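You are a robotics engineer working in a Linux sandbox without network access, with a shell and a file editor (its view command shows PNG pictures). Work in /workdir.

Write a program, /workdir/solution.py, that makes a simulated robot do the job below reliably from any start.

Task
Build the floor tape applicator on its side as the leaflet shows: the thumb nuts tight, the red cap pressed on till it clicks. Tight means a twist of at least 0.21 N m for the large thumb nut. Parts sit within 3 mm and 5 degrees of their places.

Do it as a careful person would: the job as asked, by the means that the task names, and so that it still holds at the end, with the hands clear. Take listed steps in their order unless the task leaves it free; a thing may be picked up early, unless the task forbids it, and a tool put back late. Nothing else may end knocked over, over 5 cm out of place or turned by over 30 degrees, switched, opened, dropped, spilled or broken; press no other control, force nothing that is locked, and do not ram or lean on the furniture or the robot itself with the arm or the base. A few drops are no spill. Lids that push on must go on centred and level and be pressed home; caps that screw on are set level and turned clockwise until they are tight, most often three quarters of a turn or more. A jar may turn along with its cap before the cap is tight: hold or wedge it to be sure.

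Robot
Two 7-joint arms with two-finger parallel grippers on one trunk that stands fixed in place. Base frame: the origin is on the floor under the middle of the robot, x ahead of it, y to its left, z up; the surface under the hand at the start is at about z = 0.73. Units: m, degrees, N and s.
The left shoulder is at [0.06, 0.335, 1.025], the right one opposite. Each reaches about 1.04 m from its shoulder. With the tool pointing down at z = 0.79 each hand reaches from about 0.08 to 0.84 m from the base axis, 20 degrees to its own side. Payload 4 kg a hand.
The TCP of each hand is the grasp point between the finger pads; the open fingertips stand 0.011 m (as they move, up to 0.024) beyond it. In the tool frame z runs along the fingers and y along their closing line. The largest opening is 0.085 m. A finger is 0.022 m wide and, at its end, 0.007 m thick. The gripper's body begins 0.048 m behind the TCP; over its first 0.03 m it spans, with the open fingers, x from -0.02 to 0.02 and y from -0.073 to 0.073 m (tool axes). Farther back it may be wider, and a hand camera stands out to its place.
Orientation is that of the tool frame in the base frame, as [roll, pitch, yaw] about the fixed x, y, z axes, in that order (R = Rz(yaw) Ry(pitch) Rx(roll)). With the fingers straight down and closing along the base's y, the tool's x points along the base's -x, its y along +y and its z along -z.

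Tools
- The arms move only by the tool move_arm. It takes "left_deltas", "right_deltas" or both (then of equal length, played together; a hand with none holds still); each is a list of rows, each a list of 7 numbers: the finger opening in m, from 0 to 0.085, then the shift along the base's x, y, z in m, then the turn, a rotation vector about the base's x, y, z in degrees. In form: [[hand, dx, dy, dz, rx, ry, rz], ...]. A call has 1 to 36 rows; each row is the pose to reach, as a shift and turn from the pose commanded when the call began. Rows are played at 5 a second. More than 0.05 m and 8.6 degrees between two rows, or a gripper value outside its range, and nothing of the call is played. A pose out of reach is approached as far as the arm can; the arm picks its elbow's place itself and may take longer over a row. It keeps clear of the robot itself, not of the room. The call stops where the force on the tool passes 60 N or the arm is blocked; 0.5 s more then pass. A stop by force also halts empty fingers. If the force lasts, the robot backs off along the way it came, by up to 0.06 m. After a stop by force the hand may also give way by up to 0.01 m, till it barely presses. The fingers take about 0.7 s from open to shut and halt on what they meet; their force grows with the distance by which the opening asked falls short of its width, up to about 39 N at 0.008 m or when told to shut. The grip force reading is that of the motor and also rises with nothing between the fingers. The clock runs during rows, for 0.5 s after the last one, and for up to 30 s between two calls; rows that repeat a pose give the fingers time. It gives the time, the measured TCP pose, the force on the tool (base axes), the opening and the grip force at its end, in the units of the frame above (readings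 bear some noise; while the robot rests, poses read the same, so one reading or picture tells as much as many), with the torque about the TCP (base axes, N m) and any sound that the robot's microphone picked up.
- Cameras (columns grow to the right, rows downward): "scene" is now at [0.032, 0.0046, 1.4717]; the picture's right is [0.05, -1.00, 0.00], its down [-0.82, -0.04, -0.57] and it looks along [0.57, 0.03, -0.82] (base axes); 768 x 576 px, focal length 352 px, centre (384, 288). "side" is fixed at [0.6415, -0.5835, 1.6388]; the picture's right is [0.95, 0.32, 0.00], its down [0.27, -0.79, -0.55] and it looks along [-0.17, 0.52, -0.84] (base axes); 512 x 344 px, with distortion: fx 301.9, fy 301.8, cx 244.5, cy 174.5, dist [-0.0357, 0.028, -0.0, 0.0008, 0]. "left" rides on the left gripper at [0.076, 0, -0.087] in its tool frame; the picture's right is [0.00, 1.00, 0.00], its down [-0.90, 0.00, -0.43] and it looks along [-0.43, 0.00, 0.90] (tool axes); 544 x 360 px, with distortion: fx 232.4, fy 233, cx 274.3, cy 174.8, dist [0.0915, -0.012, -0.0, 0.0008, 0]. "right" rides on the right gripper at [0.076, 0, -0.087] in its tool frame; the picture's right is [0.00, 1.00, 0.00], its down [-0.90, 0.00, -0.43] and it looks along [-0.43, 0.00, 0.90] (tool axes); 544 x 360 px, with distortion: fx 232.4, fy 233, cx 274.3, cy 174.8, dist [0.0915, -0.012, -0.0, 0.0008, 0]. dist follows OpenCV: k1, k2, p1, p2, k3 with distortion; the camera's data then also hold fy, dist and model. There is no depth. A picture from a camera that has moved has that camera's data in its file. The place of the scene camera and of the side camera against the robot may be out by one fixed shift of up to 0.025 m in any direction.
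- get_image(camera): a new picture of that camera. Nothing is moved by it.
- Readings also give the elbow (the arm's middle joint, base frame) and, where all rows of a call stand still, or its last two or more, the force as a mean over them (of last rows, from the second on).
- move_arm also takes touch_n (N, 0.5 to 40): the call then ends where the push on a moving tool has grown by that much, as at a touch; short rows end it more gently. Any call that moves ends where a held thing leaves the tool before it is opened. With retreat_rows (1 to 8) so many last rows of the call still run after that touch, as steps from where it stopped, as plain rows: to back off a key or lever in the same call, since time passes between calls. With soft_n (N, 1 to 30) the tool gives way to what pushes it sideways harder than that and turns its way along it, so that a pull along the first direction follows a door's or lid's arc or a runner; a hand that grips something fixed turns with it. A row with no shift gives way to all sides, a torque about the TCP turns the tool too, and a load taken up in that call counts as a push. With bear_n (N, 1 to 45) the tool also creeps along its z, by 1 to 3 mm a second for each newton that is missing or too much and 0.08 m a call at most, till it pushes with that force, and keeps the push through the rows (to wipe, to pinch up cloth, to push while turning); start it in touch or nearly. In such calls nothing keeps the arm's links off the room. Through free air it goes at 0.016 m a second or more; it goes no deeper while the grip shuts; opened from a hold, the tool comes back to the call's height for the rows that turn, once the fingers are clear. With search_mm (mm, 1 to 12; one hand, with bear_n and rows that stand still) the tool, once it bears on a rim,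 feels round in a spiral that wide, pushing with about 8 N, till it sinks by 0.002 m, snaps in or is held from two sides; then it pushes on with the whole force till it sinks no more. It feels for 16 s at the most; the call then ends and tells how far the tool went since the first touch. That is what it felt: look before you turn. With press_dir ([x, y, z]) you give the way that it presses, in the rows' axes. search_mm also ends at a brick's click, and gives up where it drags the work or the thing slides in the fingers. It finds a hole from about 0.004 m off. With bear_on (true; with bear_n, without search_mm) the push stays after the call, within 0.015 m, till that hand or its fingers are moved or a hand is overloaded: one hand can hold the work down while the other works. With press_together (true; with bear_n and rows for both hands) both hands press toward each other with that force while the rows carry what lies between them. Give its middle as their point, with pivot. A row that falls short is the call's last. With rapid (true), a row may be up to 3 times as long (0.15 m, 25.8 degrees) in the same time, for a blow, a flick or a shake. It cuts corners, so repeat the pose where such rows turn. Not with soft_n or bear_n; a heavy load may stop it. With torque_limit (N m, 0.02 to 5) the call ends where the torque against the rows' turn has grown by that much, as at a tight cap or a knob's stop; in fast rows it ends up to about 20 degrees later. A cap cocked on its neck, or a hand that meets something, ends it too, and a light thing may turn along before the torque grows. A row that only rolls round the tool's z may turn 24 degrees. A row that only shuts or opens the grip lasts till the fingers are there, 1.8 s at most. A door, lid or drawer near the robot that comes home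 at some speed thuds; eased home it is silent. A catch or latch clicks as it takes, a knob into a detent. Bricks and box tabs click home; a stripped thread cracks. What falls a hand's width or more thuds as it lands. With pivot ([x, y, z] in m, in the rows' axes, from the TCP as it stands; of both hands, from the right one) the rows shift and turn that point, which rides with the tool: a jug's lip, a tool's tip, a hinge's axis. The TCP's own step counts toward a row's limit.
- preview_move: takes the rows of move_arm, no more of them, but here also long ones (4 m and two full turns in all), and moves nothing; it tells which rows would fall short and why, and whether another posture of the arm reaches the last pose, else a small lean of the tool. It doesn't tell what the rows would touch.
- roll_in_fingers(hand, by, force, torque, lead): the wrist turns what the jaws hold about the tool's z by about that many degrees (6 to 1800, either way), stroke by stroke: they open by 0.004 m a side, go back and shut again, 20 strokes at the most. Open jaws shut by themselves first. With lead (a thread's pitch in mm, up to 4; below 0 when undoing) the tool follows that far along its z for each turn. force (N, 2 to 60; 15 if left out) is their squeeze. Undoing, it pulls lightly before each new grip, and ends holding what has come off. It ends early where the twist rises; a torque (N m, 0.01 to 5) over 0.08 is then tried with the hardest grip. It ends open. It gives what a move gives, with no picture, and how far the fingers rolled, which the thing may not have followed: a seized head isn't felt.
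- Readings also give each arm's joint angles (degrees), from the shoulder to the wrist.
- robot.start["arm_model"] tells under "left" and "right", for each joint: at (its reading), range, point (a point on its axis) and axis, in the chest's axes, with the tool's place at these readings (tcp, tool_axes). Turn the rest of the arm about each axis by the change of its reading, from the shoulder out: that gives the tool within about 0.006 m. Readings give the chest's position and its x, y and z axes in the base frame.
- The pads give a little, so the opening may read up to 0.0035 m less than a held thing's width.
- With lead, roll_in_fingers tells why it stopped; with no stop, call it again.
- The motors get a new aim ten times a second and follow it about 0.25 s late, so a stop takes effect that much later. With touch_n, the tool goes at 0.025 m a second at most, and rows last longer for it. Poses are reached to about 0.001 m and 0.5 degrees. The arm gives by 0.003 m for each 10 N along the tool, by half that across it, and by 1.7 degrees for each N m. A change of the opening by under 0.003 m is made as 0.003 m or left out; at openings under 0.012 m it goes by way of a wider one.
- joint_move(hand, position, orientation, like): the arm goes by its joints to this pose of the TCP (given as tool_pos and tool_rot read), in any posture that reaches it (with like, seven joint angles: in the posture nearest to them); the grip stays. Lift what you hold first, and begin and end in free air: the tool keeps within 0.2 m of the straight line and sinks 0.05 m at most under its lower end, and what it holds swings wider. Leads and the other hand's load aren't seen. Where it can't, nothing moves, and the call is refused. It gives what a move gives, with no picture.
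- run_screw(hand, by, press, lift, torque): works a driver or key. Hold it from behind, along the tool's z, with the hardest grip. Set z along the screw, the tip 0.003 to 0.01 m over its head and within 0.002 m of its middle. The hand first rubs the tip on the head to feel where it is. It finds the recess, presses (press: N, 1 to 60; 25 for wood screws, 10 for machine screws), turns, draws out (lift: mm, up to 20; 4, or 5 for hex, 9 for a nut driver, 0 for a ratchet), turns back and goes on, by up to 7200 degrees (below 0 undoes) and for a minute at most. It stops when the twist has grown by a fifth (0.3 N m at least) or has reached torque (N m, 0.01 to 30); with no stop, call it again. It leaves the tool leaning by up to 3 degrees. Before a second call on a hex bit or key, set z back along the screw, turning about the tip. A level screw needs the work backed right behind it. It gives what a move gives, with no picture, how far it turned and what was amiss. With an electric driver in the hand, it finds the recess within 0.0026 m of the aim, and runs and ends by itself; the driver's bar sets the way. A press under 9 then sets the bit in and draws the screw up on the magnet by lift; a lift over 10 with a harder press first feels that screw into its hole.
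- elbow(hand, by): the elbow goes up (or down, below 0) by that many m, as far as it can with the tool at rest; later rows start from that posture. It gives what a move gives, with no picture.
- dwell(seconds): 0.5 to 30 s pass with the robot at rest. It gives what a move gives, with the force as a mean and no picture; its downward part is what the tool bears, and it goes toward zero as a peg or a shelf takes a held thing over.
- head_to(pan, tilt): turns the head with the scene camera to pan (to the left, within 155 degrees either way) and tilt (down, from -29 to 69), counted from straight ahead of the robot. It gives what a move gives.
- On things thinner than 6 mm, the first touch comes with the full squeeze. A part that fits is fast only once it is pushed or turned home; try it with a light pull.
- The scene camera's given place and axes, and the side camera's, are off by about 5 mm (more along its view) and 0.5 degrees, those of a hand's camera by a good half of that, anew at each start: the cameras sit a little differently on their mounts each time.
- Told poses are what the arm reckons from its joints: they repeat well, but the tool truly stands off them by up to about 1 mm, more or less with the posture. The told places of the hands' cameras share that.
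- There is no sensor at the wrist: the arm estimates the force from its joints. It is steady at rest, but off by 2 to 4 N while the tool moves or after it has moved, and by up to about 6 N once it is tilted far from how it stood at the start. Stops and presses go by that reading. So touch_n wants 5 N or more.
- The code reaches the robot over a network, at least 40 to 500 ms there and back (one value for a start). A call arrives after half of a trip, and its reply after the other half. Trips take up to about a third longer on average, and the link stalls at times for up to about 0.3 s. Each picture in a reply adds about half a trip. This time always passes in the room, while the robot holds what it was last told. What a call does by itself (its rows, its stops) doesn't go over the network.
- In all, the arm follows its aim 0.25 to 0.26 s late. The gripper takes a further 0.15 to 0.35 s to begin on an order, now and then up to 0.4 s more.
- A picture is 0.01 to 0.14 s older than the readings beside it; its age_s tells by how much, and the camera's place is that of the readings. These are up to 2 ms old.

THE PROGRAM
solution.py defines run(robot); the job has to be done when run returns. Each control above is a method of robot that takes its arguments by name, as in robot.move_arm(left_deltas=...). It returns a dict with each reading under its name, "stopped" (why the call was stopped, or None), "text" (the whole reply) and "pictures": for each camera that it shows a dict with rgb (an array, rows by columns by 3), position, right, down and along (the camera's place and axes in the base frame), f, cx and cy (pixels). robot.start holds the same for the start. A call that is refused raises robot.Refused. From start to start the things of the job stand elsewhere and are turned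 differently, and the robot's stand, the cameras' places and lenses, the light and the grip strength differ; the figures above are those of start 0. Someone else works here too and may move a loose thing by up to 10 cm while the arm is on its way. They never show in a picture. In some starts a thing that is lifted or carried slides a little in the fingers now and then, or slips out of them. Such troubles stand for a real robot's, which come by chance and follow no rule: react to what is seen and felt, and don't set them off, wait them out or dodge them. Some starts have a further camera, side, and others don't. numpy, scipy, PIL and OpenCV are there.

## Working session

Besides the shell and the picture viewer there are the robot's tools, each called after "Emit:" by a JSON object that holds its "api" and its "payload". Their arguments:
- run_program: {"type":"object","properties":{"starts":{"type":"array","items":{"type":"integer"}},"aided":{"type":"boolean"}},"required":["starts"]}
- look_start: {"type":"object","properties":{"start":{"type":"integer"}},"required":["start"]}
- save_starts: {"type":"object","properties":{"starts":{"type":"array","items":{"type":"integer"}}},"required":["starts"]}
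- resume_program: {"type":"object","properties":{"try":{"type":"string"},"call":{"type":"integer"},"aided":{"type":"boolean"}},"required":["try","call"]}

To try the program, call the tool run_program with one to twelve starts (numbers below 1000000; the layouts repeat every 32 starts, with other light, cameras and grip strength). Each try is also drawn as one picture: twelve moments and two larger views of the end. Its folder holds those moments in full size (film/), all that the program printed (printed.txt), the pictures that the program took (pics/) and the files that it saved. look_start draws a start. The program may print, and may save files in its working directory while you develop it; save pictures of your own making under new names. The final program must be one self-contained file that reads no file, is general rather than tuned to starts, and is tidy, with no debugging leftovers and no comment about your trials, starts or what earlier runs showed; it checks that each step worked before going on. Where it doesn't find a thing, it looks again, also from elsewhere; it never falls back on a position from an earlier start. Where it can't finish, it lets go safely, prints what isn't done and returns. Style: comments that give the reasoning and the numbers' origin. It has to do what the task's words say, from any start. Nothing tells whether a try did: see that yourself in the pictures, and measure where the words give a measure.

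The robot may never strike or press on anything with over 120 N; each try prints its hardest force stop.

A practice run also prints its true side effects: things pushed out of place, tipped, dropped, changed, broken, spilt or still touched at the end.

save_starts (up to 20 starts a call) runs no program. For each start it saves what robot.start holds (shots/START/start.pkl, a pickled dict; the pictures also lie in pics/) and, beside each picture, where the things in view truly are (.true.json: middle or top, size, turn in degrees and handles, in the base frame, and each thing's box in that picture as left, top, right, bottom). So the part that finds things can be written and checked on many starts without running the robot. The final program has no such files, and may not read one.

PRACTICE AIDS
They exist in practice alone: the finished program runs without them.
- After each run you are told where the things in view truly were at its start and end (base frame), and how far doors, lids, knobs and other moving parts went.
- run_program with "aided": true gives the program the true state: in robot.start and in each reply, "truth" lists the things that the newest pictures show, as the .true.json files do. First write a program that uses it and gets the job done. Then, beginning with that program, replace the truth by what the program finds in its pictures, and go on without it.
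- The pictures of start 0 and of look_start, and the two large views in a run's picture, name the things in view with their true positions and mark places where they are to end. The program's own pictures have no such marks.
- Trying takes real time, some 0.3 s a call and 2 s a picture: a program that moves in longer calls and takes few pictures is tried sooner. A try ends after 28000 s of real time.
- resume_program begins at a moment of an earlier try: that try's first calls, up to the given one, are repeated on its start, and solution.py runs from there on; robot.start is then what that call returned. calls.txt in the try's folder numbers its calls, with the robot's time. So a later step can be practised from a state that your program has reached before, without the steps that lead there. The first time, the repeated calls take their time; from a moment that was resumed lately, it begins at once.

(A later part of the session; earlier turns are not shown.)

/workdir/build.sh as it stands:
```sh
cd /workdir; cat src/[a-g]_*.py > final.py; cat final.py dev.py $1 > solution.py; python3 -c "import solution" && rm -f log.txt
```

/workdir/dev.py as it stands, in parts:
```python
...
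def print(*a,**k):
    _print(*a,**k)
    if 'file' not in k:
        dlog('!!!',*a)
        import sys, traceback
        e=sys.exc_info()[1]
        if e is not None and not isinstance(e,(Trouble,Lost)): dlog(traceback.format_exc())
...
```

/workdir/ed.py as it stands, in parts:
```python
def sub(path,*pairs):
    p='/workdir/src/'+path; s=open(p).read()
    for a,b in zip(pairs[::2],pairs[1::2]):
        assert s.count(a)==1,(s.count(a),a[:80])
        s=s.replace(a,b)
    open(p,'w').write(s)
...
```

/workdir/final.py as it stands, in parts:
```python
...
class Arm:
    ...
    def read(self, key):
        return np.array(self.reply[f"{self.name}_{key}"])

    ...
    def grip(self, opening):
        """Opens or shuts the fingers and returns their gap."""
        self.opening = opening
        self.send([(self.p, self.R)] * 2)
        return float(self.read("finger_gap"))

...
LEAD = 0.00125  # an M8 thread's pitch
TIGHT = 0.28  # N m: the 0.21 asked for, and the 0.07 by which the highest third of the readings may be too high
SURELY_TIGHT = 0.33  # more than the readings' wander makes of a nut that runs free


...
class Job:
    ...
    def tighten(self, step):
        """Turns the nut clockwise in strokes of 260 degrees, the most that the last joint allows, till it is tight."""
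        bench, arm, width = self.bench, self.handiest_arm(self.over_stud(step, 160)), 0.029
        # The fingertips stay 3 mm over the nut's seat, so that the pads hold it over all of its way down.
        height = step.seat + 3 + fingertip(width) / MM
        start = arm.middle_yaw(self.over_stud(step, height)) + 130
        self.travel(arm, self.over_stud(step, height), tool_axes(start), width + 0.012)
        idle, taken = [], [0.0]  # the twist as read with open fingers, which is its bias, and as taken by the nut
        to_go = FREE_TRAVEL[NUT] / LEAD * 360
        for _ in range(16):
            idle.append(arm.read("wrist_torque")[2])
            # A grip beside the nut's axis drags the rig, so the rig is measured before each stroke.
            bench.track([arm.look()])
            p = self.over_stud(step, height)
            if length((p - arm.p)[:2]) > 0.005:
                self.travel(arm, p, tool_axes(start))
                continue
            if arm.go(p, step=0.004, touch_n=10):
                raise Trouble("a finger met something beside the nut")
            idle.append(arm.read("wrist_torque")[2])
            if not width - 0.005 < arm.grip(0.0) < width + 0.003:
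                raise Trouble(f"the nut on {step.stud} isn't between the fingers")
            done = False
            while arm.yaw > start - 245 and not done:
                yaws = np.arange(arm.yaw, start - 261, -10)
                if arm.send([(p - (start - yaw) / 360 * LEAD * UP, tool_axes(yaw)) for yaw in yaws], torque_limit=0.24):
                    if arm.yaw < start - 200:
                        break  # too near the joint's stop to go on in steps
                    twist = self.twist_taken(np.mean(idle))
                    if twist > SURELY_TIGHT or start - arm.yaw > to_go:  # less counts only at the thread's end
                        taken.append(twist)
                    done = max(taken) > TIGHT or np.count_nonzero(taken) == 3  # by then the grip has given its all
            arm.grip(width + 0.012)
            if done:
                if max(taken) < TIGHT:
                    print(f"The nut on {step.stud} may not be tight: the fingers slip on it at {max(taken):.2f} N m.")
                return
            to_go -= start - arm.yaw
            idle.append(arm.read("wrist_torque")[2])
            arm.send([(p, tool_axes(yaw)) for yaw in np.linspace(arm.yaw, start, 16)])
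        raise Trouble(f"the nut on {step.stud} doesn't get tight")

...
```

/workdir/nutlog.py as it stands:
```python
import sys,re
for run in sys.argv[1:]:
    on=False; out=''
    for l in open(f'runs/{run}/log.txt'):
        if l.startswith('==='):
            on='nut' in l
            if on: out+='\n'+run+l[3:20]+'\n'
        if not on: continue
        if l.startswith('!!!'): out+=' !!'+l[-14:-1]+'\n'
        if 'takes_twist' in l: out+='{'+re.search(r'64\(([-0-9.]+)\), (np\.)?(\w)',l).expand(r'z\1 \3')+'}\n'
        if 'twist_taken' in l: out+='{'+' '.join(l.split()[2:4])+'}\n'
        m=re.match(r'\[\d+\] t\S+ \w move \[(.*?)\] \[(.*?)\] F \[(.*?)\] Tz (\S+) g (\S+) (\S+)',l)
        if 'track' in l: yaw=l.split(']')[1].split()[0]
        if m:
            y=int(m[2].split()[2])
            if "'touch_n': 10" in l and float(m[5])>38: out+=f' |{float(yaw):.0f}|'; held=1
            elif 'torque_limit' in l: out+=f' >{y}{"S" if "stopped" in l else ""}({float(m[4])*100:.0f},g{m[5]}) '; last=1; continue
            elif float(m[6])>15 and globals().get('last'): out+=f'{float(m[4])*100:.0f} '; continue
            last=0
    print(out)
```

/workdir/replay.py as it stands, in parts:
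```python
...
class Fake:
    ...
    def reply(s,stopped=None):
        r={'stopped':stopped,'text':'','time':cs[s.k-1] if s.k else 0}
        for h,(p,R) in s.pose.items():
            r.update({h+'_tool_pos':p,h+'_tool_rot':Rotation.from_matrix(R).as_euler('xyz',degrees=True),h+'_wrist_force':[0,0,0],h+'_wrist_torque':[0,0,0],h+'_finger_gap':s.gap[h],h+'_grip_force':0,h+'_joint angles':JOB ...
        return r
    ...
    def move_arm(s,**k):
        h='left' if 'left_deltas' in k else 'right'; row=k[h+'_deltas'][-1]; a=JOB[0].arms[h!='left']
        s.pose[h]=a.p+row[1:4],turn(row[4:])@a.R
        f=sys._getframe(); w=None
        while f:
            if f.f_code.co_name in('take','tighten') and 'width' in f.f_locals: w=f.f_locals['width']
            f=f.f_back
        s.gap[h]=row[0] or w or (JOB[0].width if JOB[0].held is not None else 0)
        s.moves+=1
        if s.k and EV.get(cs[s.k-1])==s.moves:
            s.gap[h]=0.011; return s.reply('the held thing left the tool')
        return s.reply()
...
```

```bash
cd /workdir; for r in 035_start22 032_start52 035_start21; do echo "#### $r"; grep -B13 -A2 "twist_taken.*=0\.[1-9]" runs/$r/log.txt | sed -E 's/ J \[.*Ey \S+//' | cut -c1-170 | head -52; done
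```

```text
#### 035_start22
   # track [389.5  52.3 740.9] -90.35 q0.77  (0.2s)
[442] t871.8 r move [389.7  52.2 863.4] [180   0 179] F [-0.7 -0.1  0.8] Tz -0.12 g 41.2 0.0 {'touch_n': 10}  
[443] t873.5 r move [389.6  52.2 863.4] [180   0 179] F [-0.6 -0.2  1. ] Tz -0.11 g 29.6 25.2   
[444] t876.4 r move [389.5  52.1 863.1] [180   0 119] F [-0.5 -0.4 -0.3] Tz -0.06 g 29.6 24.6 {'torque_limit': 0.24} stopped in row 8 (right hand): the torque grew by the
[445] t877.8 r move [389.5  52.1 863.1] [180   0 117] F [-0.4 -0.4 -0.2] Tz 0.1 g 29.6 24.8   
[446] t879.3 r move [389.5  52.1 863.1] [180   0 114] F [-0.6  0.3 -0.6] Tz 0.14 g 29.6 24.5   
[447] t880.7 r move [389.5  52.1 863.1] [180   0 110] F [-0.2 -0.7 -0.1] Tz 0.16 g 29.6 25.1   
[448] t882.1 r move [389.5  52.1 863.1] [180   0 108] F [ 0.3 -1.1 -0.4] Tz 0.19 g 29.6 25.1   
[449] t883.5 r move [389.5  52.2 863.1] [180   0 105] F [ 0.1 -0.1 -0.6] Tz 0.24 g 29.6 24.9   
[450] t885.0 r move [389.5  52.2 863.1] [180   0 102] F [ 0.   0.1 -0.4] Tz 0.29 g 29.6 25.2   
[451] t886.4 r move [389.5  52.2 863.1] [180   0  99] F [0.8 0.4 0.1] Tz 0.29 g 29.6 24.6   
[452] t887.8 r move [389.5  52.1 863. ] [180   0  96] F [-0.3  0.2 -0.1] Tz 0.38 g 29.6 24.7   
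[453] t889.2 r move [389.5  52.3 863. ] [180   0  93] F [-0.5  0.9 -0.7] Tz 0.29 g 29.9 24.7   
   # twist_taken z-0.03 =0.34 (0.1s)
[454] t890.8 r move [389.5  52.3 863.1] [180   0  92] F [-0.8  0.3 -0.6] Tz -0.01 g 40.9 0.2   
[455] t892.5 r move [389.1  52.1 900.2] [180   0  92] F [-0.6  0.3 -0.7] Tz -0.19 g 40.9 0.0   
--
[589] t1158.5 r move [ 386.5 -131.2  863.5] [-180    0   87] F [-1.3  0.   0.8] Tz -0.07 g 29.9 24.7 {'torque_limit': 0.24} stopped in row 10 (right hand): the torque gre
[590] t1159.9 r move [ 386.5 -131.2  863.5] [-180    0   85] F [-1.2  0.2  1.3] Tz 0.37 g 29.9 25.0   
[591] t1161.3 r move [ 386.4 -131.2  863.5] [-180    0   82] F [-0.8  1.5  0.2] Tz 0.15 g 29.9 25.0   
[592] t1162.8 r move [ 386.4 -131.2  863.5] [-180    0   79] F [-0.6  0.7  0.7] Tz 0.35 g 29.9 24.8   
[593] t1164.3 r move [ 386.4 -131.   863.5] [-180    0   76] F [-0.8  1.   0.9] Tz 0.22 g 29.9 25.0   
[594] t1165.7 r move [ 386.3 -131.2  863.5] [-180    0   73] F [-0.4  0.8  0.1] Tz 0.17 g 29.6 24.7   
[595] t1167.0 r move [ 386.1 -131.5  863.5] [-180    0   70] F [-1.6 -0.8  0.7] Tz 0.13 g 29.6 24.9   
[596] t1168.5 r move [ 386.2 -131.1  863.5] [-180    0   66] F [0.3 0.6 0.6] Tz 0.12 g 29.3 24.7   
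[597] t1169.8 r move [ 386.1 -131.3  863.5] [-180    0   64] F [ 0.1 -1.2  0.9] Tz 0.16 g 29.3 24.7   
[598] t1171.2 r move [ 386.1 -131.3  863.5] [-180    0   61] F [-1.2 -0.2  0.5] Tz 0.34 g 29.3 24.5   
[599] t1172.7 r move [ 386.  -131.3  863.5] [-180    0   58] F [ 0.  -0.2  0.3] Tz 0.29 g 29.3 24.6   
[600] t1174.1 r move [ 386.1 -131.1  863.5] [-180    0   55] F [-0.8  0.1  0.9] Tz 0.5 g 29.3 24.4   
[601] t1175.6 r move [ 386.1 -131.   863.4] [-180    0   52] F [0.  0.2 1.1] Tz 0.3 g 29.6 25.4   
   # twist_taken z0.02 =0.33 (0.1s)
[602] t1177.2 r move [ 386.2 -131.   863.5] [-180    0   51] F [-1.   0.1  1.1] Tz -0.03 g 41.5 0.1   
[603] t1178.9 r move [ 386.6 -130.3  900.6] [-180    0   51] F [-2.  -0.2 -1.1] Tz -0.08 g 41.5 0.0   
--
   # twist_taken z-0.03 =0.00 (0.1s)
[715] t1422.1 l move [497.5  57.5 862.5] [-180    0 -138] F [-0.9  2.9  0.4] Tz -0.49 g 29.3 25.1 {'torque_limit': 0.24} stopped in row 21 (left hand): the torque grew by
[716] t1423.9 l move [497.4  57.6 862.4] [-180    0 -138] F [ 0.1  2.4 -0.2] Tz -0.1 g 41.2 0.0   
[717] t1428.9 l move [497.8  57.8 863.2] [180   0  98] F [-1.3  2.   0.9] Tz -0.06 g 41.2 0.0   
[718] look left
   # track [398.1  56.2 740.4] -95.10 q0.74  (0.2s)
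[719] t1430.6 l move [499.   57.7 863.1] [180   0  98] F [-1.7  1.7 -0.1] Tz -0.04 g 41.2 0.1 {'touch_n': 10}  
[720] t1432.4 l move [498.8  57.8 863.1] [180   0  99] F [-2.2  1.5  1.6] Tz -0.04 g 29.3 24.9   
[721] t1437.1 l move [501.   58.4 862.6] [-180    0  -54] F [ 1.1  2.6 -0.1] Tz -0.51 g 29.3 24.7 {'torque_limit': 0.24} stopped in row 18 (left hand): the torque grew by
[722] t1438.6 l move [500.7  58.9 862.6] [-180    0  -56] F [-0.1  0.2  0.3] Tz 0.22 g 28.7 24.9   
[723] t1440.0 l move [500.6  59.2 862.5] [-179    0  -58] F [-0.9  2.   0.7] Tz 0.38 g 29.3 24.9   
[724] t1441.4 l move [500.8  59.2 862.5] [-180    0  -61] F [-1.4  1.7  0.5] Tz 0.3 g 29.3 24.7   
[725] t1442.8 l move [500.7  59.7 862.5] [-180    0  -65] F [-0.6  4.9 -1. ] Tz 0.31 g 29.6 24.9   
   # twist_taken z-0.03 =0.34 (0.0s)
[726] t1444.4 l move [500.5  59.2 862.4] [-180    0  -65] F [-1.1  3.  -0.9] Tz -0.09 g 40.9 0.1   
[727] t1446.0 l move [500.4  59.2 899.6] [-180    0  -65] F [-1.4  1.8 -1.1] Tz -0.26 g 40.9 0.0   
#### 032_start52
[530] t889.6 r move [487.2   1.  862.4] [180   0 -92] F [-2.6 -0.2 -0.9] Tz 0.0 g 29.7 39.8 {'torque_limit': 0.24}  
[531] t891.2 r move [487.2   1.  862.4] [180   0 -92] F [-2.9 -0.1 -0.9] Tz 0.0 g 40.7 0.0   
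[532] t896.2 r move [487.4   1.7 863.3] [-180    0  168] F [-3.  -0.9 -3.1] Tz 0.24 g 40.7 0.1   
[533] look right
   # track [487.1   1.2 740.2] -90.26 q0.63  (0.3s)
[534] t897.4 r move [487.2   1.8 863.3] [-180    0  168] F [-3.  -1.  -3.2] Tz 0.24 g 40.7 0.1 {'touch_n': 10}  
[535] t898.8 r move [487.2   1.4 863.3] [-180    0  168] F [-2.7 -0.7 -3.1] Tz 0.18 g 29.7 40.1   
[536] t901.9 r move [487.3   1.4 862.9] [-180    0   72] F [-1.3 -1.9 -0.9] Tz -0.23 g 29.7 39.4 {'torque_limit': 0.24} stopped in row 12 (right hand): the torque grew by
[537] t903.1 r move [487.3   1.5 862.9] [-180    0   70] F [-1.4 -1.1 -1.3] Tz 0.15 g 29.2 39.8   
[538] t904.3 r move [487.3   1.4 862.9] [-180    0   67] F [-1.5 -0.8 -1.5] Tz 0.37 g 29.2 39.5   
[539] t905.5 r move [487.4   1.6 862.9] [-180    0   64] F [-2.2  0.  -2. ] Tz 0.35 g 29.2 39.3   
[540] t906.6 r move [487.4   1.5 862.9] [-180    0   62] F [-1.9 -0.2 -1.7] Tz 0.57 g 29.2 39.7   
[541] t907.8 r move [487.5   1.6 862.9] [-180    0   59] F [-2.4 -0.7 -1.7] Tz 0.84 g 29.2 40.4   
   # twist_taken z0.09 =0.44 (0.1s)
[542] t909.2 r move [487.5   1.5 862.8] [-180    0   58] F [-3.4 -0.8 -1.1] Tz 0.28 g 41.2 0.0   
[543] t910.5 r move [487.2   0.6 900. ] [-180    0   58] F [-1.1 -1.1 -1.3] Tz 0.13 g 41.2 0.1   
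--
[601] t995.5 r move [ 482.1 -178.9  863.2] [-180    0   -8] F [-3.5 -1.7 -2. ] Tz 0.1 g 29.7 39.8   
[602] t996.7 r move [ 482.1 -178.9  863.2] [-180    0  -11] F [-3.3 -1.9 -1.3] Tz 0.07 g 29.7 39.8   
[603] t997.9 r move [ 482.1 -178.9  863.2] [-180    0  -14] F [-2.8 -1.  -0.9] Tz 0.05 g 29.7 39.9   
[604] t999.1 r move [ 482.1 -178.9  863.2] [180   0 -17] F [-1.3 -0.9 -1.1] Tz 0.07 g 29.7 40.0   
[605] t1000.2 r move [ 482.1 -178.9  863.2] [-180    0  -20] F [-1.4 -1.2 -1.6] Tz 0.11 g 29.7 39.5   
[606] t1001.4 r move [ 482.1 -178.8  863.2] [-180    0  -23] F [-1.8 -1.1 -1.8] Tz -0.01 g 29.7 40.3   
[607] t1002.6 r move [ 482.1 -178.8  863.2] [-180    0  -26] F [-2.5 -1.4 -2.2] Tz 0.05 g 29.7 39.8   
[608] t1003.8 r move [ 482.1 -178.9  863.1] [-180    0  -29] F [-2.1 -2.1 -2. ] Tz 0.11 g 29.7 39.8   
[609] t1004.9 r move [ 482.1 -178.9  863.1] [-180    0  -32] F [-2.  -1.8 -1.9] Tz 0.21 g 29.7 39.9   
[610] t1006.1 r move [ 482.1 -178.8  863.1] [-180    0  -35] F [-3.4 -1.6 -1.4] Tz 0.19 g 29.7 40.0   
[611] t1007.3 r move [ 482.1 -178.9  863.1] [-180    0  -38] F [-3.1 -1.1 -1.9] Tz 0.29 g 29.7 40.3   
[612] t1008.5 r move [ 482.2 -178.8  863.1] [-180    0  -41] F [-3.3 -2.  -1.1] Tz 0.08 g 29.7 39.6   
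[613] t1009.6 r move [ 482.2 -178.8  863.1] [-180    0  -44] F [-2.9 -1.2 -2.4] Tz 0.14 g 29.7 39.5   
   # twist_taken z0.01 =0.27 (0.3s)
[614] t1012.0 r move [ 482.3 -178.8  862.8] [-180    0 -104] F [-2.1 -1.6  3.7] Tz 0.21 g 29.7 39.3 {'torque_limit': 0.24}  
[615] t1013.4 r move [ 482.3 -178.9  861.9] [-180    0 -104] F [-1.4 -1.   1.1] Tz 0.22 g 41.2 0.1   
--
[661] t1071.1 r move [ 482.2 -179.3  862.9] [-180    0  -20] F [-2.8  0.6 -2.9] Tz 0.15 g 29.7 39.5   
[662] t1072.3 r move [ 482.2 -179.3  862.9] [-180    0  -22] F [-3.5  0.4 -2.4] Tz 0.09 g 29.7 39.9   
[663] t1073.4 r move [ 482.2 -179.2  862.9] [-180    0  -26] F [-3.3  0.7 -2.2] Tz -0.06 g 29.7 39.7   
[664] t1074.6 r move [ 482.2 -179.2  862.9] [-180    0  -29] F [-2.7  0.6 -1.3] Tz 0.06 g 29.7 39.9   
[665] t1075.8 r move [ 482.2 -179.2  862.9] [-180    0  -32] F [-1.9  0.7 -0.8] Tz 0.04 g 29.7 40.0   
[666] t1077.0 r move [ 482.2 -179.2  862.8] [-180    0  -34] F [-2.6  0.5 -1. ] Tz 0.11 g 29.7 39.8   
[667] t1078.1 r move [ 482.2 -179.2  862.8] [-180    0  -38] F [-1.9 -1.  -1.3] Tz 0.05 g 29.7 39.9   
[668] t1079.3 r move [ 482.2 -179.2  862.8] [-180    0  -41] F [-2.6  0.8 -0.9] Tz 0.15 g 29.7 39.6   
[669] t1080.5 r move [ 482.2 -179.2  862.8] [-180    0  -44] F [-2.6 -0.9 -1.3] Tz 0.03 g 29.7 39.4   
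[670] t1081.7 r move [ 482.2 -179.1  862.8] [-180    0  -47] F [-2.7 -1.2 -1.6] Tz 0.15 g 29.7 39.7   
[671] t1082.8 r move [ 482.2 -179.1  862.8] [-180    0  -50] F [-2.5 -1.9 -1.6] Tz 0.17 g 29.7 39.7   
[672] t1084.0 r move [ 482.2 -179.1  862.8] [-180    0  -53] F [-2.7 -1.4 -2.3] Tz 0.11 g 29.7 39.5   
[673] t1085.2 r move [ 482.2 -179.1  862.8] [-180    0  -56] F [-2.2 -1.8 -2.1] Tz 0.1 g 29.7 39.7   
   # twist_taken z0.06 =0.18 (0.2s)
[674] t1087.3 r move [ 482.6 -178.8  862.5] [-180    0 -106] F [-3.4 -2.2  1.2] Tz 0.08 g 29.7 39.7 {'torque_limit': 0.24}  
[675] t1088.7 r move [ 482.8 -178.8  862.1] [-180    0 -106] F [-1.9 -2.1 -2. ] Tz 0.15 g 41.2 0.0   
--
[701] t1134.9 r move [ 482.5 -178.9  862.4] [-180    0   25] F [-2.4  0.  -1.5] Tz 0.12 g 29.2 39.9   
#### 035_start21
[440] t732.8 r move [438.5   1.3 863.4] [-180    0   85] F [ 0.4  0.9 -0.3] Tz 0.26 g 29.2 26.6   
[441] t734.0 r move [438.5   1.3 863.3] [-180    0   82] F [ 0.3  0.4 -0.2] Tz 0.13 g 29.6 26.9   
[442] t735.2 r move [438.6   1.4 863.3] [-180    0   79] F [1.1 0.9 0. ] Tz 0.28 g 29.6 27.3   
[443] t736.3 r move [438.7   1.6 863.2] [-180    0   76] F [1.  0.7 0.3] Tz 0.14 g 30.0 26.3   
[444] t737.5 r move [438.8   1.7 862.9] [180   0  73] F [1.6 3.2 0.5] Tz 0.13 g 30.0 27.2   
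[445] t738.6 r move [438.3   1.1 863. ] [180   0  69] F [-1.   1.7 -0.6] Tz 0.13 g 30.0 26.3   
[446] t739.8 r move [438.4   1.1 863. ] [180   0  66] F [ 0.   1.6 -0.4] Tz 0.13 g 29.6 26.8   
[447] t741.0 r move [438.4   1.1 863. ] [180   0  64] F [-0.2  0.9 -0.5] Tz 0.0 g 29.6 27.0   
[448] t742.1 r move [438.5   1.2 863. ] [180   0  60] F [ 0.4  1.6 -0.9] Tz -0.06 g 29.2 27.4   
[449] t743.3 r move [438.5   1.  863. ] [180   0  58] F [ 1.   1.4 -0.3] Tz 0.26 g 28.8 27.1   
[450] t744.4 r move [438.4   0.9 862.9] [-180    0   55] F [-0.4  1.5  0.6] Tz 0.33 g 29.2 26.4   
[451] t745.6 r move [438.5   1.  862.9] [-180    0   52] F [0.1 1.  0.8] Tz 0.31 g 29.6 26.7   
[452] t746.8 r move [438.6   1.  862.9] [-180    0   49] F [0.3 1.6 0.5] Tz 0.18 g 29.6 27.0   
   # twist_taken z-0.08 =0.35 (0.2s)
[453] t748.3 r move [438.6   1.  862.9] [-180    0   48] F [0.2 1.6 0.5] Tz -0.11 g 40.7 0.1   
[454] t749.7 r move [438.2   1.  899.4] [-180    0   48] F [-0.8  1.8 -1.6] Tz -0.13 g 40.7 0.1   
--
[532] t911.8 r move [ 432.6 -179.   861.9] [180   0  72] F [0.6 1.3 1.5] Tz 0.31 g 29.2 26.6   
[533] t913.0 r move [ 432.5 -179.4  861.9] [180   0  68] F [0.3 0.9 1.1] Tz 0.19 g 29.6 26.7   
[534] t914.1 r move [ 432.7 -178.9  861.9] [180   0  66] F [0.1 1.5 1.6] Tz 0.13 g 29.6 27.0   
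[535] t915.3 r move [ 432.6 -179.2  861.9] [180   0  63] F [-0.4 -0.2  0.9] Tz 0.15 g 30.0 26.9   
[536] t916.5 r move [ 432.8 -178.8  861.8] [180   0  59] F [0.8 1.2 0.6] Tz 0.13 g 30.0 26.6   
[537] t917.6 r move [ 432.6 -179.2  861.8] [180   0  56] F [-0.4  1.   0. ] Tz 0.05 g 30.0 26.6   
[538] t918.8 r move [ 432.8 -179.   861.8] [180   0  53] F [1.2 0.6 0. ] Tz -0.11 g 29.6 27.2   
[539] t920.0 r move [ 432.7 -179.1  861.8] [180   0  50] F [0.1 0.2 0.9] Tz -0.07 g 29.6 26.4   
[540] t921.1 r move [ 432.7 -179.   861.8] [180   0  47] F [0.1 0.4 1.5] Tz -0.03 g 29.2 26.6   
[541] t922.3 r move [ 432.5 -179.3  861.8] [180   0  45] F [-1.3 -0.3  1. ] Tz 0.21 g 28.8 26.7   
[542] t923.5 r move [ 432.7 -179.1  861.8] [180   0  42] F [-0.4  0.6  0.6] Tz 0.29 g 29.2 26.7   
[543] t924.7 r move [ 432.5 -179.2  861.8] [180   0  39] F [-0.4  0.4  0.5] Tz 0.39 g 29.6 27.4   
[544] t925.8 r move [ 432.4 -179.3  861.7] [180   0  36] F [-0.2  0.7  0.1] Tz 0.27 g 29.6 26.5   
   # twist_taken z-0.11 =0.40 (0.1s)
[545] t927.2 r move [ 432.4 -179.4  861.7] [180   0  35] F [ 0.1  1.2 -0.3] Tz -0.01 g 40.7 0.1   
[546] t928.6 r move [ 432.4 -179.   899.6] [180   0  35] F [ 0.4  1.3 -0.9] Tz -0.1 g 40.7 0.1   
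--
[648] t1146.8 r move [537.8  10.8 862.2] [-180    0  101] F [-0.7  1.1  0.5] Tz 0.0 g 30.0 26.4   
[649] t1148.0 r move [537.9  10.4 862.3] [-180    0   98] F [ 0.2 -0.9  0.1] Tz 0.19 g 30.0 26.5   
[650] t1149.2 r move [537.9  10.9 862.3] [-180    0   95] F [-0.4  1.5  1.5] Tz 0.02 g 29.6 26.1   
[651] t1150.4 r move [538.   10.8 862.2] [-180    0   92] F [0.2 2.1 1.6] Tz -0.22 g 29.6 26.5   
[652] t1152.3 r move [538.   10.8 862.3] [-179    0   88] F [-0.3  1.5  0.2] Tz -0.13 g 29.2 27.2   
[653] t1153.5 r move [538.   11.  862.3] [-180    0   86] F [-0.7  1.4  0.1] Tz 0.19 g 28.8 26.7   
[654] t1154.6 r move [538.   10.6 862.3] [-180    0   83] F [0.7 1.1 0.4] Tz 0.21 g 29.2 26.6   
[655] t1155.8 r move [538.1  10.6 862.4] [-180    0   80] F [0.5 0.2 0.2] Tz 0.28 g 29.6 26.9   
[656] t1156.9 r move [538.1  10.6 862.5] [-180    0   77] F [-0.3  1.1  1.3] Tz 0.2 g 29.6 26.7   
[657] t1158.1 r move [538.1  10.5 862.6] [-180    0   74] F [ 0.5  1.2 -0.9] Tz 0.13 g 30.0 26.3   
[658] t1159.2 r move [538.1  10.5 862.6] [-180    0   71] F [0.4 2.1 0.4] Tz 0.02 g 30.0 26.8   
[659] t1160.4 r move [538.2  10.5 862.8] [-180    0   68] F [0.1 1.8 0.5] Tz 0.07 g 30.0 26.8   
[660] t1161.6 r move [538.2  10.6 862.9] [-180    0   65] F [ 0.4  1.7 -0.2] Tz 0.06 g 29.6 27.0   
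   # twist_taken z-0.09 =0.33 (0.2s)
[661] t1163.7 r move [538.2  10.5 862.7] [-180    0   64] F [-0.2  1.7  0.2] Tz -0.09 g 40.7 0.1   
[662] t1165.0 r move [537.9  10.5 899.8] [-180    0   64] F [ 0.9  0.9 -0.3] Tz -0.26 g 40.7 0.1   
```

```bash
cd /workdir; cp final.py final_042.py; cp -r src src_042; cat > x.py <<'E'
from ed import *
sub('g_job.py',
'''        idle, taken = [], [0.0]  # the twist''', '''        idle, taken = [], []  # the twist''',
'''            done = False
            while arm.yaw > start - 245 and not done:
''', '''            twist = 0.0
            while arm.yaw > start - 245 and not twist:
''',
'''                    if twist > SURELY_TIGHT or start - arm.yaw > to_go:  # less counts only at the thread's end
                        taken.append(twist)
                    done = max(taken) > TIGHT or np.count_nonzero(taken) == 3  # by then the grip has given its all
            arm.grip(width + 0.012)
            if done:
                if max(taken) < TIGHT:
                    print(f"The nut on {step.stud} may not be tight: the fingers slip on it at {max(taken):.2f} N m.")
                return
            to_go -= start - arm.yaw
            idle.append(arm.read("wrist_torque")[2])
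''', '''                    if twist < SURELY_TIGHT and start - arm.yaw < to_go:
                        twist = 0.0  # so little counts only at the thread's end
            loaded = arm.read("wrist_torque")[2]
            arm.grip(width + 0.012)
            idle.append(arm.read("wrist_torque")[2])
            if twist > TIGHT and loaded - idle[-1] > TWIST_ASKED:  # a true twist goes as the fingers open, a bias stays
                return
            if twist:
                taken.append(twist)
            if len(taken) == 3:  # by then the grip has given its all
                if max(taken) < TIGHT:
                    print(f"The nut on {step.stud} may not be tight: the fingers slip on it at {max(taken):.2f} N m.")
                return
            to_go -= start - arm.yaw
''',
'''TIGHT = 0.28  # N m: the 0.21 asked for, and the 0.07 by which the highest third of the readings may be too high
SURELY_TIGHT = 0.33  # more than the readings' wander makes of a nut that runs free
''', '''TWIST_ASKED = 0.21  # N m
TIGHT = TWIST_ASKED + 0.07  # the highest third of the readings may be too high by that much
SURELY_TIGHT = 0.33  # the readings' wander seldom makes as much of a nut that runs free
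''')
E
python3 x.py; sed -i 's/SURELY_TIGHT/PLAINLY_TIGHT/g' src/g_job.py; ./build.sh; diff final_042.py final.py; awk 'length>120' final.py
time OMP_NUM_THREADS=1 timeout 500 python3 replay.py 042_start70 530 2>&1 | tail -5; grep -n "===\|!!!" runs/042_start70/log.txt
```

```text
1477,1478c1477,1479
< TIGHT = 0.28  # N m: the 0.21 asked for, and the 0.07 by which the highest third of the readings may be too high
< SURELY_TIGHT = 0.33  # more than the readings' wander makes of a nut that runs free
---
> TWIST_ASKED = 0.21  # N m
> TIGHT = TWIST_ASKED + 0.07  # the highest third of the readings may be too high by that much
> PLAINLY_TIGHT = 0.33  # the readings' wander seldom makes as much of a nut that runs free
2007c2008
<             if len(twists) >= 4 and np.mean(twists[-4:]) > SURELY_TIGHT:
---
>             if len(twists) >= 4 and np.mean(twists[-4:]) > PLAINLY_TIGHT:
2020c2021
<         idle, taken = [], [0.0]  # the twist as read with open fingers, which is its bias, and as taken by the nut
---
>         idle, taken = [], []  # the twist as read with open fingers, which is its bias, and as taken by the nut
2035,2036c2036,2037
<             done = False
<             while arm.yaw > start - 245 and not done:
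---
>             twist = 0.0
>             while arm.yaw > start - 245 and not twist:
2042,2044c2043,2045
<                     if twist > SURELY_TIGHT or start - arm.yaw > to_go:  # less counts only at the thread's end
<                         taken.append(twist)
<                     done = max(taken) > TIGHT or np.count_nonzero(taken) == 3  # by then the grip has given its all
---
>                     if twist < PLAINLY_TIGHT and start - arm.yaw < to_go:
>                         twist = 0.0  # so little counts only at the thread's end
>             loaded = arm.read("wrist_torque")[2]
2046c2047,2052
<             if done:
---
>             idle.append(arm.read("wrist_torque")[2])
>             if twist > TIGHT and loaded - idle[-1] > TWIST_ASKED:  # a true twist goes as the fingers open, a bias stays
>                 return
>             if twist:
>                 taken.append(twist)
>             if len(taken) == 3:  # by then the grip has given its all
2051d2056
<             idle.append(arm.read("wrist_torque")[2])
red cap on S: the red cap on S isn't home
No click was heard from the cap, though it took the full push.
red cap on S: the red cap on S isn't home
red cap on S: the base frame can't be made out
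No click was heard from the cap, though it took the full push.
88:=== 0 spool disc S call 49 t47
124:=== 1 guide roller G call 69 t62
161:=== 2 wheel A call 90 t83
198:=== 3 tape roll S call 111 t104
235:=== 4 spacer A call 132 t125
267:!!! spacer on A: the spacer has slid too far in the fingers
321:=== 5 spool hub S call 188 t181
358:=== 6 wheel A call 209 t202
395:=== 7 handle H call 230 t223
434:=== 8 pressure roller P call 254 t247
472:=== 9 side frame A call 276 t269
509:=== 10 washer A call 297 t290
550:=== 11 washer P call 320 t317
589:=== 12 washer H call 341 t338
628:=== 13 red cap S call 362 t359
683:!!! red cap on S: the base frame can't be made out
688:!!! red cap on S: the base frame can't be made out
716:!!! No click was heard from the cap, though it took the full push.
739:!!! red cap on S: the red cap on S isn't home
767:!!! No click was heard from the cap, though it took the full push.
790:!!! red cap on S: the red cap on S isn't home
812:!!! red cap on S: the base frame can't be made out
840:!!! No click was heard from the cap, though it took the full push.
848:=== 14 thumb nut A call 530 t527
real	1m48.618s
user	1m47.587s
sys	0m1.098s
```

```bash
cd /workdir; grep -n "clicks" src/*.py | head -3; python3 - <<'E'
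s=open('replay.py').read()
s=s.replace("        s.moves+=1\n","        s.moves+=1\n        if k.get('bear_n',0)>=28: return {**s.reply(),'text':'heard: a click','sound':'click','heard':'click'}\n")
open('replay.py','w').write(s)
E
OMP_NUM_THREADS=1 timeout 500 python3 replay.py 042_start70 398 2>&1 | tail -5; grep -n "===\|!!!" runs/042_start70/log.txt | tail -3; python3 mkres.py 042_start70 14 && ./build.sh res.py
```

```text
src/c_arm.py:60:        self.clicks = 0  # how many of its calls a click was heard in
src/c_arm.py:105:        self.clicks += any(word in line for line in self.reply["text"].splitlines() if line.startswith("heard")
src/g_job.py:603:        """Presses on the cap with shut fingers, ever harder till it clicks. A push fit takes up to 45 N."""
spacer on A: the spacer has slid too far in the fingers
589:=== 12 washer H call 341 t338
628:=== 13 red cap S call 362 t359
679:=== 14 thumb nut A call 393 t384
resume from call 392
```

Emit:
{"api": "resume_program", "payload": {"try": "042_start70", "call": 392}}

```text
start 70: the program ran to its end; ended at 1326 s after 359 calls; force stops 0; side effects: none; picture: runs/043_start70/film.png
truly, at the start (base frame, m): applicator wheel middle [0.703, 0.37, 0.748], turned -90.0 degrees; applicator wheel middle [0.739, 0.27, 0.748], turned -162.0 degrees; axle spacer middle [0.772, 0.204, 0.738], turned -88.0 degrees; pressure roller middle [0.532, -0.186, 0.777], turned 92.0 degrees; guide roller middle [0.434, -0.135, 0.777], turned -149.0 degrees; spool disc middle [0.628, -0.28, 0.75], turned -90.0 degrees; blue court tape roll middle [0.474, -0.308, 0.765], turned -42.0 degrees; spool hub middle [0.628, -0.405, 0.765], turned -90.0 degrees; applicator handle middle [0.623, 0.314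, 0.777], turned -90.0 degrees; side frame middle [0.496, 0.295, 0.752], turned -90.0 degrees; steel washer middle [0.718, -0.045, 0.749], turned -90.0 degrees; steel washer middle [0.718, -0.1, 0.749], turned -90.0 degrees; steel washer middle [0.718, -0.155, 0.749], turned -90.0 degrees; large thumb nut middle [0.726, -0.201, 0.747], turned 13.0 degrees; large thumb nut middle [0.718, -0.288, 0.747], turned -90.0 degrees; large thumb nut middle [0.755, -0.348, 0.744], turned 164.0 degrees
truly, at the end (base frame, m): applicator wheel middle [0.5, 0.059, 0.76], turned -97.0 degrees; applicator wheel middle [0.5, 0.059, 0.818], turned -154.0 degrees; axle spacer middle [0.5, 0.059, 0.789], turned 113.0 degrees; pressure roller middle [0.476, -0.119, 0.789], turned 46.0 degrees; guide roller middle [0.485, -0.044, 0.789], turned -165.0 degrees; spool disc middle [0.583, -0.045, 0.762], turned -63.0 degrees; blue court tape roll middle [0.584, -0.044, 0.781], turned -50.0 degrees; spool hub middle [0.583, -0.045, 0.801], turned 84.0 degrees; applicator handle middle [0.655, 0.103, 0.789], turned 39.0 degrees; side frame middle [0.537, -0.031, 0.83], turned -96.0 degrees; steel washer middle [0.599, 0.059, 0.835], turned -104.0 degrees; steel washer middle [0.476, -0.119, 0.835], turned -30.0 degrees; steel washer middle [0.5, 0.059, 0.835], turned 155.0 degrees; large thumb nut middle [0.476, -0.119, 0.844], turned 72.0 degrees; large thumb nut middle [0.499, 0.06, 0.844], turned 144.0 degrees; large thumb nut middle [0.6, 0.059, 0.843], turned 61.0 degrees
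thumb nut on H: the right arm was stopped: stopped in row 5 (right hand): the held thing left the tool; the commanded pose is now the measured one
The applicator is built.
```

```bash
cd /workdir; cp final.py solution.py; python3 nutlog.py 043_start70 | cut -c1-420; grep -A1 "twist_taken.*=0\.[3-9]" runs/043_start70/log.txt | cut -c1-120
```

```text
043_start70 14 thumb nut A c
 |-90| >-57S(-6,g29.7)  |-90| >124S(1,g29.7) -10 -8 -8 1 14 13 -11 0 -9 {z-0.02 =0.00}
 >-83(-6,g29.1)  |-90| >-89(-5,g29.7)  |-90| >-89(-11,g28.8)  |-90| >-89(6,g30.0)  |-90| >-89(-13,g29.7)  |-90| >105S(-8,g28.8) -4 -1 -4 5 3 10 -10 13 7 {z0.03 =0.00}
 >-35S(4,g28.8)  |-90| >-88(7,g29.1)  |-90| >-15S(-29,g28.8) 39 42 33 48 {z0.02 =0.38}

043_start70 15 thumb nut P c
 |-90| >69S(-1,g29.1) -1 8 8 24 21 3 11 12 4 15 12 9 13 6 3 -6 0 -2 4 2 -4 8 10 27 3 -8 0 {z-0.10 =0.26}
 >-102(9,g28.8)  |-90| >-105(3,g29.7)  |-90| >148S(-1,g29.7) -12 -5 -7 -6 4 7 16 -3 8 {z-0.05 =0.00}
 >-88S(-10,g29.7)  |-90| >-105(-18,g30.0)  |-90| >-105(3,g29.1)  |-90| >-105(-6,g29.7)  |-90| >-25S(8,g30.0) 15 0 -2 -4 3 13 -5 1 15 {z-0.03 =0.00}
 >-57S(-4,g30.0)  |-90| >-105(-8,g30.0)  |-90| >10S(-28,g28.8) 29 23 42 38 {z-0.03 =0.36}

043_start70 16 thumb nut H c
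 !! measured one
 |-90| >99S(-12,g28.8) -10 -12 -16 -6 -12 -16 -6 -9 -6 {z-0.16 =0.00}
 >-158(-10,g28.8)  |-91| >-157(3,g29.7)  |-93| >-158(1,g29.7)  |-94| >-158(-10,g29.1)  |-95| >-158(-12,g30.0)  |-95| >-157(-19,g29.7)  |-95| >-157(-7,g28.8)  |-95| >-157(-12,g30.0)  |-96| >-3S(-33,g28.8) 17 38 22 19 43 {z-0.08 =0.38}
 !!tor is built.

   # twist_taken z0.02 =0.38 (0.0s)
[491] t850.1 r move [488.1  50.  863.3] [-180    0  -26] F [ 2.1  0.1 -0.7] Tz 0.07 g 40.9 0.0 J [-49 -95] Ey -0.23   
--
   # twist_taken z-0.03 =0.36 (0.0s)
[622] t1078.9 r move [ 484.6 -130.2  862.2] [-180    0   -2] F [0.4 0.2 0. ] Tz -0.04 g 41.7 0.0 J [-70 -73] Ey -0.41   
--
   # twist_taken z-0.08 =0.38 (0.0s)
[746] t1317.7 l move [598.9  59.2 862.4] [-180    0  -17] F [1.9 1.5 0.3] Tz -0.09 g 41.2 0.1 J [67 22] Ey 0.03   
```

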